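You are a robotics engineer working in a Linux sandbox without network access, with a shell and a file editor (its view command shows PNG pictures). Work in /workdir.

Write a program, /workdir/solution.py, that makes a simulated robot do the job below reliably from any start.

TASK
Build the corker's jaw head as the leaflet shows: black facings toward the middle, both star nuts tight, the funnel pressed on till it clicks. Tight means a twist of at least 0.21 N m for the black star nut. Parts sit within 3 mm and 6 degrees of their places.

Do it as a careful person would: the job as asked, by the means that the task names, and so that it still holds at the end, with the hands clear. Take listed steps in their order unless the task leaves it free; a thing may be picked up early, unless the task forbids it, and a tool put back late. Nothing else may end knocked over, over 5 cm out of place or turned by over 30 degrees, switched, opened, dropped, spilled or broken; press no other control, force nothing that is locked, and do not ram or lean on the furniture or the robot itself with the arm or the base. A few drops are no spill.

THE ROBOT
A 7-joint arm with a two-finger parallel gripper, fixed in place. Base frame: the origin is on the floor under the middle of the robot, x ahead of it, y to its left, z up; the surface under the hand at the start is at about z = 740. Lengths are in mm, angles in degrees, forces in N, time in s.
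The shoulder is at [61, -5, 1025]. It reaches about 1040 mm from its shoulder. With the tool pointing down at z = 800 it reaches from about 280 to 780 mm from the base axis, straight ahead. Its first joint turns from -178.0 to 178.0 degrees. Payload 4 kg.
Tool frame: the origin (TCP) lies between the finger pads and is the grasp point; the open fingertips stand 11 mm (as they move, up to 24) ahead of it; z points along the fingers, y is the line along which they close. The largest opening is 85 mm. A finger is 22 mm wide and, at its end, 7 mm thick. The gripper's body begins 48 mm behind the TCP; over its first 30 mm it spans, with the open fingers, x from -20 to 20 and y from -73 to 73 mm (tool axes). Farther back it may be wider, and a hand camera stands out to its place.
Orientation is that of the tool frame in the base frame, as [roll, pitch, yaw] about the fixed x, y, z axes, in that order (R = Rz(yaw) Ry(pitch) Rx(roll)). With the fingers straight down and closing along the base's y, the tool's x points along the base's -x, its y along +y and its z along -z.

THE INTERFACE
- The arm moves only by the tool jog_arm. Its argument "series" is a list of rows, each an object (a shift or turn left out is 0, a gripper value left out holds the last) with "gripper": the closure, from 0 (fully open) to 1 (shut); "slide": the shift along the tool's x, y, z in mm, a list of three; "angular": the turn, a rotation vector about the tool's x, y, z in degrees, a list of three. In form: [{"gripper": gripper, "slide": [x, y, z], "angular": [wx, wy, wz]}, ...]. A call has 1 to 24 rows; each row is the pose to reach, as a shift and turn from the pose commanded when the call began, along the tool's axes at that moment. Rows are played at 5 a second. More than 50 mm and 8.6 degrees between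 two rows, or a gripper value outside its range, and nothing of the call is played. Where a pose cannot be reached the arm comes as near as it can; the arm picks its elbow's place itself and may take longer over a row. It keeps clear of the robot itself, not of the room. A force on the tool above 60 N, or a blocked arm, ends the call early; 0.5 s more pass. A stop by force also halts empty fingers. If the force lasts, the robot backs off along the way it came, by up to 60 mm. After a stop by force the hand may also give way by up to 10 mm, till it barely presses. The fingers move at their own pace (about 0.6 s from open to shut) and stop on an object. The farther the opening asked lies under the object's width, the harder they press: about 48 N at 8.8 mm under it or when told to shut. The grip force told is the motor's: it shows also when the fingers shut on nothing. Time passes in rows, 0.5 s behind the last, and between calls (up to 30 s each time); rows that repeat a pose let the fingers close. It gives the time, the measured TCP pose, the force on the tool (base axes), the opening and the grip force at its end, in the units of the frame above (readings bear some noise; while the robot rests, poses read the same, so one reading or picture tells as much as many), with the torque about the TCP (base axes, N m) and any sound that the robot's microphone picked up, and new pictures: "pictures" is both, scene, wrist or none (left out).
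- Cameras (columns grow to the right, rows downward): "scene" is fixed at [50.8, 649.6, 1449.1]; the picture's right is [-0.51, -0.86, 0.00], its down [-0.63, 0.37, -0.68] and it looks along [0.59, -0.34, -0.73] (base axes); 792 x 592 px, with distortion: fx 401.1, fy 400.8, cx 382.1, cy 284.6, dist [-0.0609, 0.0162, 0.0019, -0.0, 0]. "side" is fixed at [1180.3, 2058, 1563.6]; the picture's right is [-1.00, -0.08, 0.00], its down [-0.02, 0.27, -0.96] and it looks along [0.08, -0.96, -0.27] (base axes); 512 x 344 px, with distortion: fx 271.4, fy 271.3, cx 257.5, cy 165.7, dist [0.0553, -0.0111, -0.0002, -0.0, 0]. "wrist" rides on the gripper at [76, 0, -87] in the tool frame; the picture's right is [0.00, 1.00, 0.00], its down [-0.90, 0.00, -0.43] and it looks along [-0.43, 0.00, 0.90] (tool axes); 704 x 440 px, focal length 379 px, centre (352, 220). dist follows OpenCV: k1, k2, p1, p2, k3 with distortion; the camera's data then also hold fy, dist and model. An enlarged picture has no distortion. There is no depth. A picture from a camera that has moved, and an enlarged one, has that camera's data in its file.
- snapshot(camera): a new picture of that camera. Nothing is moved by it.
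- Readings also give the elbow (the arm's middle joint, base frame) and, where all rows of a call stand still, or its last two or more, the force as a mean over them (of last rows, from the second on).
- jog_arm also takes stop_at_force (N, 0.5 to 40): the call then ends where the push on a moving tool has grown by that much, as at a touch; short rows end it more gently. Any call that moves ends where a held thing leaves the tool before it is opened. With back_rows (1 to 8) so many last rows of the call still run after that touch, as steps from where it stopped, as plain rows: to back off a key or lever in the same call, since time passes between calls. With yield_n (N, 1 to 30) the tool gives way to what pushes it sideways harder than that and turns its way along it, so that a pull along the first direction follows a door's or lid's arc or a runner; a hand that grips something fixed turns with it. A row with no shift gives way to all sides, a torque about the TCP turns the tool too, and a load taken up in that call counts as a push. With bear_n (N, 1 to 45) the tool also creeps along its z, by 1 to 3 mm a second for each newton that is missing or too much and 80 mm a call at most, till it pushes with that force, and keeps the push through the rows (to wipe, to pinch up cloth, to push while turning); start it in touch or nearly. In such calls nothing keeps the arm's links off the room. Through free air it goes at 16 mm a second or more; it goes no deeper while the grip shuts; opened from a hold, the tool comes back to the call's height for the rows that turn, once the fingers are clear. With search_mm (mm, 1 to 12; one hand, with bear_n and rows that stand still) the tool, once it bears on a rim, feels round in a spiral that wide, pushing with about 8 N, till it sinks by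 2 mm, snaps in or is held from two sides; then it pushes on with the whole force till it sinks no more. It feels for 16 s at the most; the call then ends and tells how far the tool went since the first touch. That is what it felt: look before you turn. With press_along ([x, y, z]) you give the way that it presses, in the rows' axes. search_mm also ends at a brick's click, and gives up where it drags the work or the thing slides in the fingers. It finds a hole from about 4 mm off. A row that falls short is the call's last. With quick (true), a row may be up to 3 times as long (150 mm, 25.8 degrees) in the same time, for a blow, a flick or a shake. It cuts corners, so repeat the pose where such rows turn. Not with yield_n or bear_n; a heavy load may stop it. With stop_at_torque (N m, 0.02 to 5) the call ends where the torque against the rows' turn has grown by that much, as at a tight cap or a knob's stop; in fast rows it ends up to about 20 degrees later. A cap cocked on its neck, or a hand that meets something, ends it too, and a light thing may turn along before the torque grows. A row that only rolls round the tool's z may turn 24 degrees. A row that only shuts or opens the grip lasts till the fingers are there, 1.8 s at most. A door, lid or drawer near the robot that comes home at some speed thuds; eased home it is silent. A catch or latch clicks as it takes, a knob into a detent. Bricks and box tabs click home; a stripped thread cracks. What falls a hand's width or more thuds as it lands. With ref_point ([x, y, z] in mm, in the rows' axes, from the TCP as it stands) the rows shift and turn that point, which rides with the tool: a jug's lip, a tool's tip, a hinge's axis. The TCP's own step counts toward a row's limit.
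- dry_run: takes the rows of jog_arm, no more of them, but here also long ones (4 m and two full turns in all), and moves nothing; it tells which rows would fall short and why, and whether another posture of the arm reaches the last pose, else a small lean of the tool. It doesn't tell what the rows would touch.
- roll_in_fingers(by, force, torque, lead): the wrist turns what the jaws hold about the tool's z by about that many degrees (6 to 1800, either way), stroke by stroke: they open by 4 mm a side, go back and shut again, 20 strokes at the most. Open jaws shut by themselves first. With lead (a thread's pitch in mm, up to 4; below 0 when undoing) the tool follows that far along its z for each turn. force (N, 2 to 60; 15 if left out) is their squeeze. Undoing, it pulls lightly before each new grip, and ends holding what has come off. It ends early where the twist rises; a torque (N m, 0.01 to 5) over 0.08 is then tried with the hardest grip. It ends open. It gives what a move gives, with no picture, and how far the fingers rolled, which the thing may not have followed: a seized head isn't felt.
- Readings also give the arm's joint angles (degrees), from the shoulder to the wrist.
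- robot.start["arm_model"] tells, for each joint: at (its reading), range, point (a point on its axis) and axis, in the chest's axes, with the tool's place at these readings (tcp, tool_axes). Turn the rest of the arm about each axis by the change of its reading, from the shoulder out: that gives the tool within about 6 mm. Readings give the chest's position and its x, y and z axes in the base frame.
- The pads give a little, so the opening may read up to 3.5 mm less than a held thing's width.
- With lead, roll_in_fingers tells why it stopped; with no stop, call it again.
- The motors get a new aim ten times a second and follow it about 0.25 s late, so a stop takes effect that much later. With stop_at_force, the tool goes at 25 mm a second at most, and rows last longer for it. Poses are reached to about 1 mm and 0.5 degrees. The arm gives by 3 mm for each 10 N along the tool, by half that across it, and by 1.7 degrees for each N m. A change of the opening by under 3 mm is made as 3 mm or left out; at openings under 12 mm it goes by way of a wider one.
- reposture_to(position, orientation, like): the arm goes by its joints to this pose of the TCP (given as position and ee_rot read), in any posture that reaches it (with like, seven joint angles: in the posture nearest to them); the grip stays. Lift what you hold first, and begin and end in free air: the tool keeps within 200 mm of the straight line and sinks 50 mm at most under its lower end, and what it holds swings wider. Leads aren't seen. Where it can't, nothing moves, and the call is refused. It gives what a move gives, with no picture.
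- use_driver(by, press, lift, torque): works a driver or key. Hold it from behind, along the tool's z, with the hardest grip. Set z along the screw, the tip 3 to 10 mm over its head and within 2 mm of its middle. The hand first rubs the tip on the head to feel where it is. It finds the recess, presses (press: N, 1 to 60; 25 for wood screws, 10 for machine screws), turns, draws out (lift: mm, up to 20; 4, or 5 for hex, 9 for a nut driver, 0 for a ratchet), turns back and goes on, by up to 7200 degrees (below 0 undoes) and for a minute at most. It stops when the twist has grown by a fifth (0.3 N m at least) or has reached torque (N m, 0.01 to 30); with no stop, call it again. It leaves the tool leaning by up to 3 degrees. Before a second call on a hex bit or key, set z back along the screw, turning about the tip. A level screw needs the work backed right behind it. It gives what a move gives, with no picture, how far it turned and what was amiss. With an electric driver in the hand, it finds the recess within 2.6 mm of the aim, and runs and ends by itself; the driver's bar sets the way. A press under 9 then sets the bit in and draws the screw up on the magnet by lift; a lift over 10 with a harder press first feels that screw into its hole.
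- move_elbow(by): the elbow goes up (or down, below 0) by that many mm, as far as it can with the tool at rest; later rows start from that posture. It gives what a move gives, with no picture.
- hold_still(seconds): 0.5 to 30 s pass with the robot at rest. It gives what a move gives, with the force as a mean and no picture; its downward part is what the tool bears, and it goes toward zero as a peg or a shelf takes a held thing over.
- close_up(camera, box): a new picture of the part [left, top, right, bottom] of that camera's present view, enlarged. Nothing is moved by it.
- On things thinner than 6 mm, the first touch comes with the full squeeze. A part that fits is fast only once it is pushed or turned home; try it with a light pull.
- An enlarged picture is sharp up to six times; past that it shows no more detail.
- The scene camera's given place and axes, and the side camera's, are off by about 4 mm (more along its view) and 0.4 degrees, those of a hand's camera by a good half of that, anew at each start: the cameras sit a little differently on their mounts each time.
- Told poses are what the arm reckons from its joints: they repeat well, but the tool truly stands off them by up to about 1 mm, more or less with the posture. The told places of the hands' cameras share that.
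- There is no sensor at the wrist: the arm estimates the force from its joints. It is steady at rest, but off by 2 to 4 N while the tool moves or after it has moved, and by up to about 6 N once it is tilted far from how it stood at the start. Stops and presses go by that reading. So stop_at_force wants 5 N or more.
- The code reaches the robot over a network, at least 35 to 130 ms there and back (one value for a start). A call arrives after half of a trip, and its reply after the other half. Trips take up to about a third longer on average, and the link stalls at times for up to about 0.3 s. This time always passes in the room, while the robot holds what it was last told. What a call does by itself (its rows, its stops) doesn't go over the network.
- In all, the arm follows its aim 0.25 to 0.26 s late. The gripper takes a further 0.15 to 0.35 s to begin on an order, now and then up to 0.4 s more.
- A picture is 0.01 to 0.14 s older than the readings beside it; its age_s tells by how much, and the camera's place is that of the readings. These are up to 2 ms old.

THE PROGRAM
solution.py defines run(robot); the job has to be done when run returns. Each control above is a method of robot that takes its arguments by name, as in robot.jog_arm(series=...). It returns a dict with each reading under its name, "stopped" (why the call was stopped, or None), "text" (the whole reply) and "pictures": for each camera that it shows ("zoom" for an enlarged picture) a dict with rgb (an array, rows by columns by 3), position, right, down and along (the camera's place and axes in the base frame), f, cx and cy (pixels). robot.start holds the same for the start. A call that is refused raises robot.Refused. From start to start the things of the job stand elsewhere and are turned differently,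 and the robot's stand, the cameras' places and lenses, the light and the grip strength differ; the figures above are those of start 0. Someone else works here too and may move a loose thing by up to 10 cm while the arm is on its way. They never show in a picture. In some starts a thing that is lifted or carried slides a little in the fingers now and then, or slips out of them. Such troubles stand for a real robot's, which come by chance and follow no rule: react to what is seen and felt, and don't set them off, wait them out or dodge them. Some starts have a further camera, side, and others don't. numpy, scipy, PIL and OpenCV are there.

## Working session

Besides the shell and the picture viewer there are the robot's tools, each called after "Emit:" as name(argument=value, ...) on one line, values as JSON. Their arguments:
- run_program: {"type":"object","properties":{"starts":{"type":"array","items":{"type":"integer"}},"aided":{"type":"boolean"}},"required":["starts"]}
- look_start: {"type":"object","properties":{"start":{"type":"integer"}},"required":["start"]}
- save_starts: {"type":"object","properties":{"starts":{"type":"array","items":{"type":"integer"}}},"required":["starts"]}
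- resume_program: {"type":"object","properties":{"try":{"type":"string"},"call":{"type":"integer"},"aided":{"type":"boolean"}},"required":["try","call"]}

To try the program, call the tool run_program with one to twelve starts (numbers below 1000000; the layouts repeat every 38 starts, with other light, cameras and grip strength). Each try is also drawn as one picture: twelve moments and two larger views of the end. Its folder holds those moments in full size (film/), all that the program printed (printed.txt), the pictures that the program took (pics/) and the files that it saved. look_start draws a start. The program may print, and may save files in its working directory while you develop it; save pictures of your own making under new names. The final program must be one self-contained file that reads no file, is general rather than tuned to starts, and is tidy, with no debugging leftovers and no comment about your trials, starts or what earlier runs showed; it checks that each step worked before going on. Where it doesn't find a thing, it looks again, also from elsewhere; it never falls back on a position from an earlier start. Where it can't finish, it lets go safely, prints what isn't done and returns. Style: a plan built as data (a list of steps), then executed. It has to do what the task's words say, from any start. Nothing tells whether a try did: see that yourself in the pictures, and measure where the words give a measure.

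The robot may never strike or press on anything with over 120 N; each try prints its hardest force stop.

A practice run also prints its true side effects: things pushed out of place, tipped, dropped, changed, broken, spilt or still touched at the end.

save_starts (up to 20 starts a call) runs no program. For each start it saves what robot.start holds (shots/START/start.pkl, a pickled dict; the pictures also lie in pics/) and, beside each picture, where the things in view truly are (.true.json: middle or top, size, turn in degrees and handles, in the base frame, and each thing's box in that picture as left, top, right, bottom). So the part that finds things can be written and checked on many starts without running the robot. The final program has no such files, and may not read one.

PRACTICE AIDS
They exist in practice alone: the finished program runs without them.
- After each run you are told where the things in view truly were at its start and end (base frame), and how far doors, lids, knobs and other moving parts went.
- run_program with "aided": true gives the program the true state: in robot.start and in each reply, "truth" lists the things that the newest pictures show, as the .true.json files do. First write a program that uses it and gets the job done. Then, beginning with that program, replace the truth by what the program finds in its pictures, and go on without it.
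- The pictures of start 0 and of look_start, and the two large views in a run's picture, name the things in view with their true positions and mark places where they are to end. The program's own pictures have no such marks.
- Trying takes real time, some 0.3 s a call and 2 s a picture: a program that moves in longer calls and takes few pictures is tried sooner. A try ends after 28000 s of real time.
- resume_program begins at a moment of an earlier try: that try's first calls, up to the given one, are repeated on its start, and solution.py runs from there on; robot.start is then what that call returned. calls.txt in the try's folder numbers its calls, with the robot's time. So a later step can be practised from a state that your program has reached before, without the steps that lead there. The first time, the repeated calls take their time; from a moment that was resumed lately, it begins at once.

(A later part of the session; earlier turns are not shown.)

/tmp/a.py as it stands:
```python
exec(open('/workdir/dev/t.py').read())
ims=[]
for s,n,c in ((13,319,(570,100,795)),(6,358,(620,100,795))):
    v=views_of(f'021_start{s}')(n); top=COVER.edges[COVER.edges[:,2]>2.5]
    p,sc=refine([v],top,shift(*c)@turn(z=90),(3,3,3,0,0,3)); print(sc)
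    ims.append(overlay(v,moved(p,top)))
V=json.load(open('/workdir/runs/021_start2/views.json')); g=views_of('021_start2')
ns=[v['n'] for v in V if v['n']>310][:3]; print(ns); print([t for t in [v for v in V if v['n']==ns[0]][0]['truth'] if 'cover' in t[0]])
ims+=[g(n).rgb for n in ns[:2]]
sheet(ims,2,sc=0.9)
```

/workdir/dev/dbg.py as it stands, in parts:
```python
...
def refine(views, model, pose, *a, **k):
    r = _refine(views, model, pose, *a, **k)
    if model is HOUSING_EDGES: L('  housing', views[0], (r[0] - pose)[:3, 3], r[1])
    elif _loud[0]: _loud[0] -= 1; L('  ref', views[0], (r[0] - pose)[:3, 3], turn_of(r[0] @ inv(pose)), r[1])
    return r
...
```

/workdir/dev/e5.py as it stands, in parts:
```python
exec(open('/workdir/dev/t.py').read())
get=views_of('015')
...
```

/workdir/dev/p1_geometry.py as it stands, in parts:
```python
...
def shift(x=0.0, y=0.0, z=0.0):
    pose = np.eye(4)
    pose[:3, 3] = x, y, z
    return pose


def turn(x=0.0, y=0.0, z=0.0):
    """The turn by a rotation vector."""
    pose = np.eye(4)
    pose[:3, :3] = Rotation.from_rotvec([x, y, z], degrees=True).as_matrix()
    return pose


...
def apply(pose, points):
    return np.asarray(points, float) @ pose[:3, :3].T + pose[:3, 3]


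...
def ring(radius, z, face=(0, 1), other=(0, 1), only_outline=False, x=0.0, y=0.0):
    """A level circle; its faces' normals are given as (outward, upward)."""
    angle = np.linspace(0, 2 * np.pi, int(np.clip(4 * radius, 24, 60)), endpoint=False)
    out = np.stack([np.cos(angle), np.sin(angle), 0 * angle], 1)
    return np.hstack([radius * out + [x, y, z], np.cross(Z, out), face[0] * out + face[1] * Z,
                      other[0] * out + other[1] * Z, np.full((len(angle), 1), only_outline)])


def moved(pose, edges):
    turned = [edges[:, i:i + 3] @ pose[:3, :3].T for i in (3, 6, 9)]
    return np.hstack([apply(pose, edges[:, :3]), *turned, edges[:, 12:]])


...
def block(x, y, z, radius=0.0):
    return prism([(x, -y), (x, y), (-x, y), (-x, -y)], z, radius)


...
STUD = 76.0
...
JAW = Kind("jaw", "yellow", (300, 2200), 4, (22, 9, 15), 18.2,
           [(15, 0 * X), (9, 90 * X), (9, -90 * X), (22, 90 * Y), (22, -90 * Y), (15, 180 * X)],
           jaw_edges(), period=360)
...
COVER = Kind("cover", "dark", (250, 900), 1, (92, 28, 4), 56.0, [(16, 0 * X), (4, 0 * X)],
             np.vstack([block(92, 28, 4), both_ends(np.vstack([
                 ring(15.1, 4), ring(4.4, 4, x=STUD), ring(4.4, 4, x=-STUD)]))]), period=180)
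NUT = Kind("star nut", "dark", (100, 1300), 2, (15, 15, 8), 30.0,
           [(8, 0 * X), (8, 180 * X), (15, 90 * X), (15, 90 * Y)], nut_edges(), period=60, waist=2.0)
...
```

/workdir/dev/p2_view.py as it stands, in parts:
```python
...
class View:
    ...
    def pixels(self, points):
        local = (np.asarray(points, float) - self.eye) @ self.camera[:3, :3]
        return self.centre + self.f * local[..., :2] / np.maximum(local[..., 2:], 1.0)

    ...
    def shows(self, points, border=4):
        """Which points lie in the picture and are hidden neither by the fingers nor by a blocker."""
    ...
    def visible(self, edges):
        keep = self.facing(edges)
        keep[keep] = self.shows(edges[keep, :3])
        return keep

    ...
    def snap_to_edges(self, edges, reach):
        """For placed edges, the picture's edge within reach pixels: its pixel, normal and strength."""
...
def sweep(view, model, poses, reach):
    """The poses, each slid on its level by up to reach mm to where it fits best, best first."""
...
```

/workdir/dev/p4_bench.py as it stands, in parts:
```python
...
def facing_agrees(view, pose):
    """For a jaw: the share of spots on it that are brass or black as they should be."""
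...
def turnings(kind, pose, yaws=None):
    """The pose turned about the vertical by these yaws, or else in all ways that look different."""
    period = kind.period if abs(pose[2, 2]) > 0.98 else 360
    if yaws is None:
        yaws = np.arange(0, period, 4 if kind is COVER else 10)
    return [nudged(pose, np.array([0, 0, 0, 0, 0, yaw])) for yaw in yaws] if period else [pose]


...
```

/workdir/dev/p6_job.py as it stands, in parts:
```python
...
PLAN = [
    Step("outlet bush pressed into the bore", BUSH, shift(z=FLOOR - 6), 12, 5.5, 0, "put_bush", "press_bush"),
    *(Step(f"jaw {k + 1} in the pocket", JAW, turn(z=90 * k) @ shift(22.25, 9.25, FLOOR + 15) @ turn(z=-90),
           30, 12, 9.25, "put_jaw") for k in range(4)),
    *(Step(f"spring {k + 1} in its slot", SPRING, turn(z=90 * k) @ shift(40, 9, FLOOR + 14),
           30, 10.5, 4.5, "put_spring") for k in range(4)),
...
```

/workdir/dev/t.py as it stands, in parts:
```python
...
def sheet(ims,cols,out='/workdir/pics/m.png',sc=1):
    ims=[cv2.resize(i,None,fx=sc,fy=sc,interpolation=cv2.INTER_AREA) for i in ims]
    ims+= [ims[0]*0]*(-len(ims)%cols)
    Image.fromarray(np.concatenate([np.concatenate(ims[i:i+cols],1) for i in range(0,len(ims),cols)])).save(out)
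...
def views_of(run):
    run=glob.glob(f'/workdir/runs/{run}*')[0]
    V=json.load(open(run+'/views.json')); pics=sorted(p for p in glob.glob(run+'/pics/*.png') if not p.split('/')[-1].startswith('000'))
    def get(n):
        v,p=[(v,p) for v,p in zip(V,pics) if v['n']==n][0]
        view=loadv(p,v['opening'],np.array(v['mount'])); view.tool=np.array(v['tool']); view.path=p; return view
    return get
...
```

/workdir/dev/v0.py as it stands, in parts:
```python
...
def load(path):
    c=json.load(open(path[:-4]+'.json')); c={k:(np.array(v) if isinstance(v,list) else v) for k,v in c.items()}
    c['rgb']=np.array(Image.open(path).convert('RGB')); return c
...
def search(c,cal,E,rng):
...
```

View /workdir/pics/m.png

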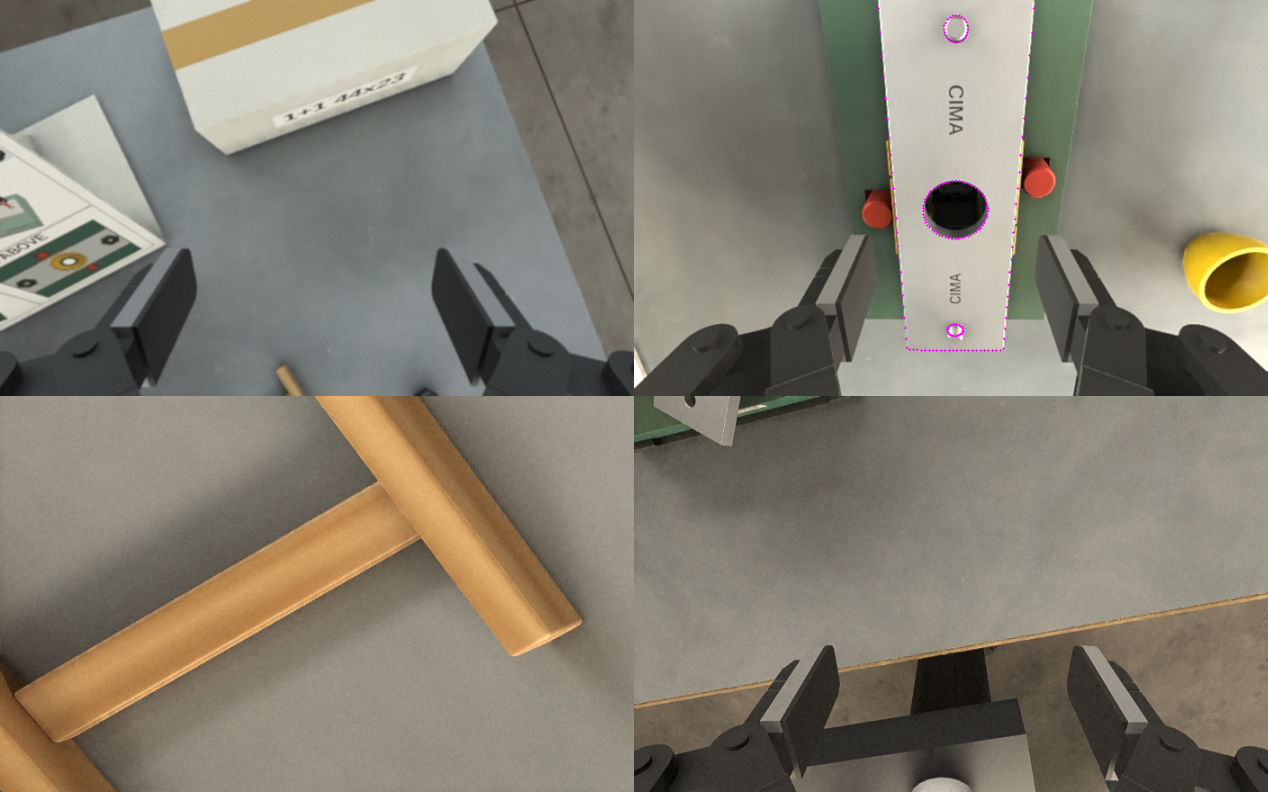

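```bash
cd /workdir && ls runs/021_start2/pics/*.png | wc -l; python3 -c "
import json;V=json.load(open('runs/021_start2/views.json'));print(len(V),[v['n'] for v in V][:70])"; ls runs/021_start2/pics/*.png | sed 's#.*/##; s/_.*//' | head -75 | tr '\n' ' '
```

```text
676
673 [2, 4, 12, 14, 16, 18, 20, 22, 25, 26, 27, 28, 29, 30, 31, 32, 34, 36, 37, 38, 39, 41, 42, 43, 44, 45, 46, 48, 49, 50, 53, 67, 75, 93, 97, 105, 114, 118, 126, 135, 140, 148, 157, 161, 175, 183, 192, 196, 204, 212, 216, 224, 232, 236, 250, 258, 266, 270, 284, 292, 300, 304, 315, 316, 317, 318, 319, 320, 321, 323]
000 000 000 002 005 015 017 020 022 024 027 031 032 033 034 035 036 037 038 040 043 044 045 046 048 049 050 051 052 053 056 057 058 062 079 089 1000 1002 1003 1004 1005 1006 1008 1009 1010 1012 1013 1014 1015 1017 1018 1019 1021 1022 1023 1026 1028 1030 1031 1032 1033 1035 1036 1037 1038 1039 1041 1043 1046 1047 1048 1049 1050 1051 1052 
```

```bash
cd /workdir && sed -i "s#pics=sorted(p for p in glob.glob(run+'/pics/\*.png') if not p.split('/')\[-1\].startswith('000'))#pics=sorted((p for p in glob.glob(run+'/pics/*.png') if not p.split('/')[-1].startswith('000')),key=lambda p:int(p.split('/')[-1].split('_')[0]))#" dev/t.py && python3 /tmp/a.py; head -c 600 runs/021_start2/calls.txt; sed -n 355,375p runs/021_start2/calls.txt | cut -c1-150
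```

```text
0.5499465
0.57600206
[315, 316, 317]
[['jaw cover', 628.0, -2.0, 804.0, 143.0, 18]]
1 5.0 s jog_arm
2 5.0 s snapshot
3 6.4 s jog_arm
4 6.4 s snapshot
5 9.3 s jog_arm
6 10.5 s jog_arm
7 11.6 s jog_arm
8 13.6 s jog_arm
9 14.9 s jog_arm
10 16.4 s jog_arm
11 17.4 s jog_arm
12 17.4 s close_up
13 20.4 s jog_arm
14 20.5 s close_up
15 23.4 s jog_arm
16 23.5 s close_up
17 24.6 s jog_arm
18 24.6 s close_up
19 27.6 s jog_arm
20 27.6 s close_up
21 30.6 s jog_arm
22 30.6 s close_up
23 32.0 s jog_arm
24 37.0 s jog_arm
25 37.0 s snapshot
26 37.1 s close_up
27 37.2 s close_up
28 37.4 s close_up
29 37.6 s close_up
30 37.8 s close_up
31 38.0 s close_up
32 38.3 s close_up
33 40.6 s jog_arm
34 4355 439.0 s close_up
356 441.4 s jog_arm
357 441.4 s snapshot
358 441.5 s close_up
359 441.8 s close_up
360 442.0 s close_up
361 444.8 s jog_arm
362 444.9 s snapshot
363 445.0 s close_up
364 445.1 s close_up
365 447.7 s jog_arm
366 447.7 s snapshot
367 450.6 s jog_arm
368 450.6 s snapshot
369 453.0 s jog_arm
370 453.1 s snapshot
371 456.3 s jog_arm
372 456.3 s snapshot
373 456.4 s close_up
374 456.5 s close_up
375 456.6 s close_up
```

View /workdir/pics/m.png

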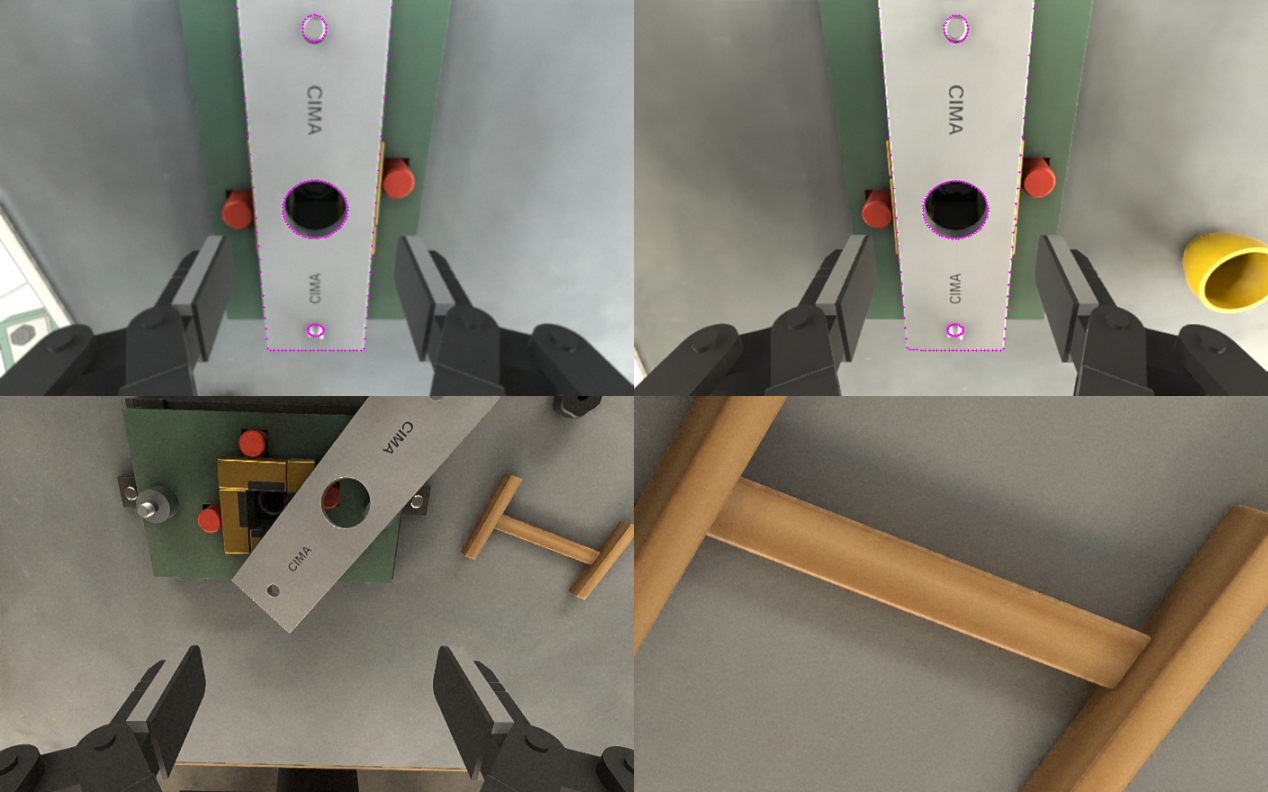

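```bash
cd /workdir && cat > /tmp/a.py <<'E'
exec(open('/workdir/dev/t.py').read())
exec(open('/workdir/dev/p5_pick.py').read()); exec(open('/workdir/dev/p6_job.py').read())
import re,collections
pos=collections.defaultdict(list); neg=collections.defaultdict(list)
def chk(view,kind,seat):
    top = kind.edges[kind.edges[:, 2] > kind.half[2] - 1.5]
    if kind is COVER: top=top[abs(norm(abs(top[:,:2])-[STUD,0],axis=1))>6]
    if not view.shows(apply(seat,[(0,0,kind.half[2])]),30).all(): return None
    poses = turnings(kind, seat, None if kind is NUT else (0,))
    sw=sweep(view, top, poses, 2.5)
    if not sw: return None
    pose, score = refine([view], top, sw[0], (3, 3, 3, 0, 0, 3))
    if kind is JAW: score*=facing_agrees(view,pose)
    return round(float(score),2)
for s in (4,5,6,7,8,9,10,11,14):
    g=views_of(f'021_start{s}'); log=open(f'runs/021_start{s}/log.txt').read().split('\n')
    H=np.array(re.search(r'calibrate \[(.*?)\]','\n'.join(log))[1].split(),float); H=shift(*H[:3])@turn(z=H[3])
    for i,l in enumerate(log):
        if l.startswith('STEP'): k=[st.name for st in PLAN].index(l[5:-2])
        if l.startswith('  seated'):
            v=g(int(log[i-1].split()[1][1:]))
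            pos[PLAN[k].kind.name].append(chk(v,PLAN[k].kind,H@PLAN[k].seat))
            for st in PLAN[k+1:k+2]:
                neg[st.kind.name].append(chk(v,st.kind,H@st.seat))
for k in pos: print(k,'pos',sorted(x for x in pos[k] if x is not None)[:8],'neg',sorted(x for x in neg[k] if x is not None)[-6:])
E
python3 /tmp/a.py; grep -h "  stroke" runs/021*/log.txt | awk '{printf "%s%s",$2,(NR%2?"/":"  ")}'; echo; grep -h -A1 "^  touch" runs/021*/log.txt | grep touch | awk '{printf "%s ",$2}'; echo; grep -h "^  press" runs/021*/log.txt | awk '{printf "%s ",$2}'
```

```text
outlet bush pos [0.91, 0.93, 0.93, 0.93, 0.93, 0.95, 0.96, 0.98] neg []
jaw pos [0.92, 0.92, 0.92, 0.94, 0.94, 0.95, 0.95, 0.95] neg [0.06, 0.08, 0.1, 0.11, 0.11, 0.12]
spring pos [0.88, 1.0, 1.0, 1.0, 1.0, 1.0, 1.0, 1.0] neg [0.33, 0.33, 0.33, 0.4, 0.42, 0.57]
cover pos [0.54, 0.62, 0.63, 0.66, 0.67, 0.69, 0.8, 0.82] neg [0.37, 0.38, 0.38, 0.4, 0.43, 0.46]
star nut pos [1.0, 1.0, 1.0, 1.0, 1.0, 1.0, 1.0, 1.0] neg [0.11, 0.11, 0.13, 0.13, 0.15, 0.16]
funnel pos [0.89, 0.92, 0.95, 0.97, 0.98, 0.98, 0.98, 0.98] neg []
0.18/0.63  0.1/0.6  0.2/0.56  0.07/0.53  0.12/0.46  0.13/0.62  0.16/0.63  0.16/0.63  -0.1/0.39  -0.0/0.43  0.1/0.57  0.13/0.62  0.12/0.56  0.06/0.62  0.02/0.43  0.03/0.47  0.11/0.64  0.12/0.6  -0.03/0.5  -0.02/0.36  
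5.3 0.4 0.4 1.93 6.0 0.4 0.3 1.83 8.2 0.3 0.4 1.83 6.2 4.8 0.2 0.2 1.73 6.7 -0.2 0.5 0.3 1.93 5.9 0.5 0.4 1.83 -0.4 0.2 -0.1 1.73 7.8 0.6 0.4 2.13 -0.3 0.3 0.1 1.93 7.5 0.2 0.2 1.73 
5.5 1.6 6.7 1.4 8.2 1.4 6.4 5.5 1.4 6.6 0.4 1.4 6.0 1.3 0.2 3.0 8.3 0.2 3.1 0.2 2.1 7.8 1.2 
```

```bash
cd /workdir && cat > /tmp/a.py <<'E'
exec(open('/workdir/dev/t.py').read())
import re
D=[]
for s in (4,5,6,7,8,9,10,11,14):
    g=views_of(f'021_start{s}'); log=open(f'runs/021_start{s}/log.txt').read().split('\n')
    H=np.array(re.search(r'calibrate \[(.*?)\]','\n'.join(log))[1].split(),float); H=shift(*H[:3])@turn(z=H[3])
    for i,l in enumerate(log):
        if l.startswith('STEP'): k=l
        if l.startswith('  seated') and 'cover on' in k: D.append((g(int(log[i-1].split()[1][1:])),H@shift(z=20)@turn(z=90)))
def ev(name,M):
    R=[refine([v],M,p,(3,3,3,0,0,3)) for v,p in D]
    print(name,np.round([r[1] for r in R],2),np.round([r[0][2,3]-p[2,3] for r,(v,p) in zip(R,D)],1))
for w in (28,27.7,27.4,28.3):
  for r in (15.1,15.5):
    M=np.vstack([block(92,w,4),ring(r,4)]); ev((w,r),M[M[:,2]>2.5])
v,p=D[2]; M=COVER.edges[COVER.edges[:,2]>2.5]; p,_=refine([v],M,p,(3,3,3,0,0,3)); E=moved(p,M); E=E[v.visible(E)]
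f,n,st=v.snap_to_edges(E,2); px=v.pixels(E[:,:3]); ok=(norm(f-px,axis=1)<1)&(st>0.02)
im=cv2.resize(v.rgb[:,220:490],None,fx=2,fy=2,interpolation=cv2.INTER_CUBIC)
for u,o in zip(px,ok): cv2.circle(im,tuple(np.rint((u-[220,0])*2+.5).astype(int)),1,(0,200,255) if o else (255,0,0),-1)
sheet([im],1)
E
python3 /tmp/a.py
```

```text
(28, 15.1) [0.62 0.62 0.54 0.67 0.66 0.82 0.9  0.77 0.7  0.89 0.94] [1.6 1.3 1.3 1.4 1.4 1.2 0.2 0.9 1.  0.8 1.1]
(28, 15.5) [0.62 0.66 0.58 0.64 0.66 0.63 0.58 0.77 0.66 0.6  0.73] [ 2.3  2.6  0.7  0.7  0.8  0.9 -0.2  2.1  0.6  0.4  0.8]
(27.7, 15.1) [0.67 0.7  0.61 0.64 0.63 0.68 0.66 0.68 0.66 0.65 0.85] [0.7 1.2 1.5 1.8 1.8 1.6 0.4 0.9 1.2 1.6 1.5]
(27.7, 15.5) [0.61 0.68 0.66 0.75 0.74 0.75 0.78 0.77 0.61 0.51 0.83] [3.3 3.4 0.9 0.9 0.9 2.8 1.6 2.8 0.7 0.3 2.5]
(27.4, 15.1) [0.63 0.71 0.74 0.8  0.79 0.6  0.67 0.73 0.73 0.67 0.7 ] [0.7 1.7 2.  2.3 2.4 1.6 0.3 1.5 1.4 0.8 1.5]
(27.4, 15.5) [0.51 0.65 0.68 0.79 0.74 0.63 0.59 0.73 0.67 0.57 0.74] [2.8 2.5 2.1 2.7 2.6 3.3 1.3 2.2 1.  0.5 2.8]
(28.3, 15.1) [0.81 0.69 0.63 0.74 0.73 0.79 0.87 0.83 0.71 0.91 0.79] [ 0.5  0.8  0.7  0.9  0.9 -0.  -0.4  0.4  0.7 -0.   0.2]
(28.3, 15.5) [0.6  0.67 0.64 0.76 0.79 0.68 0.64 0.65 0.71 0.63 0.73] [ 1.   0.5  0.4  0.4  0.4  0.2 -0.7  0.   0.2 -0.2  0.3]
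```

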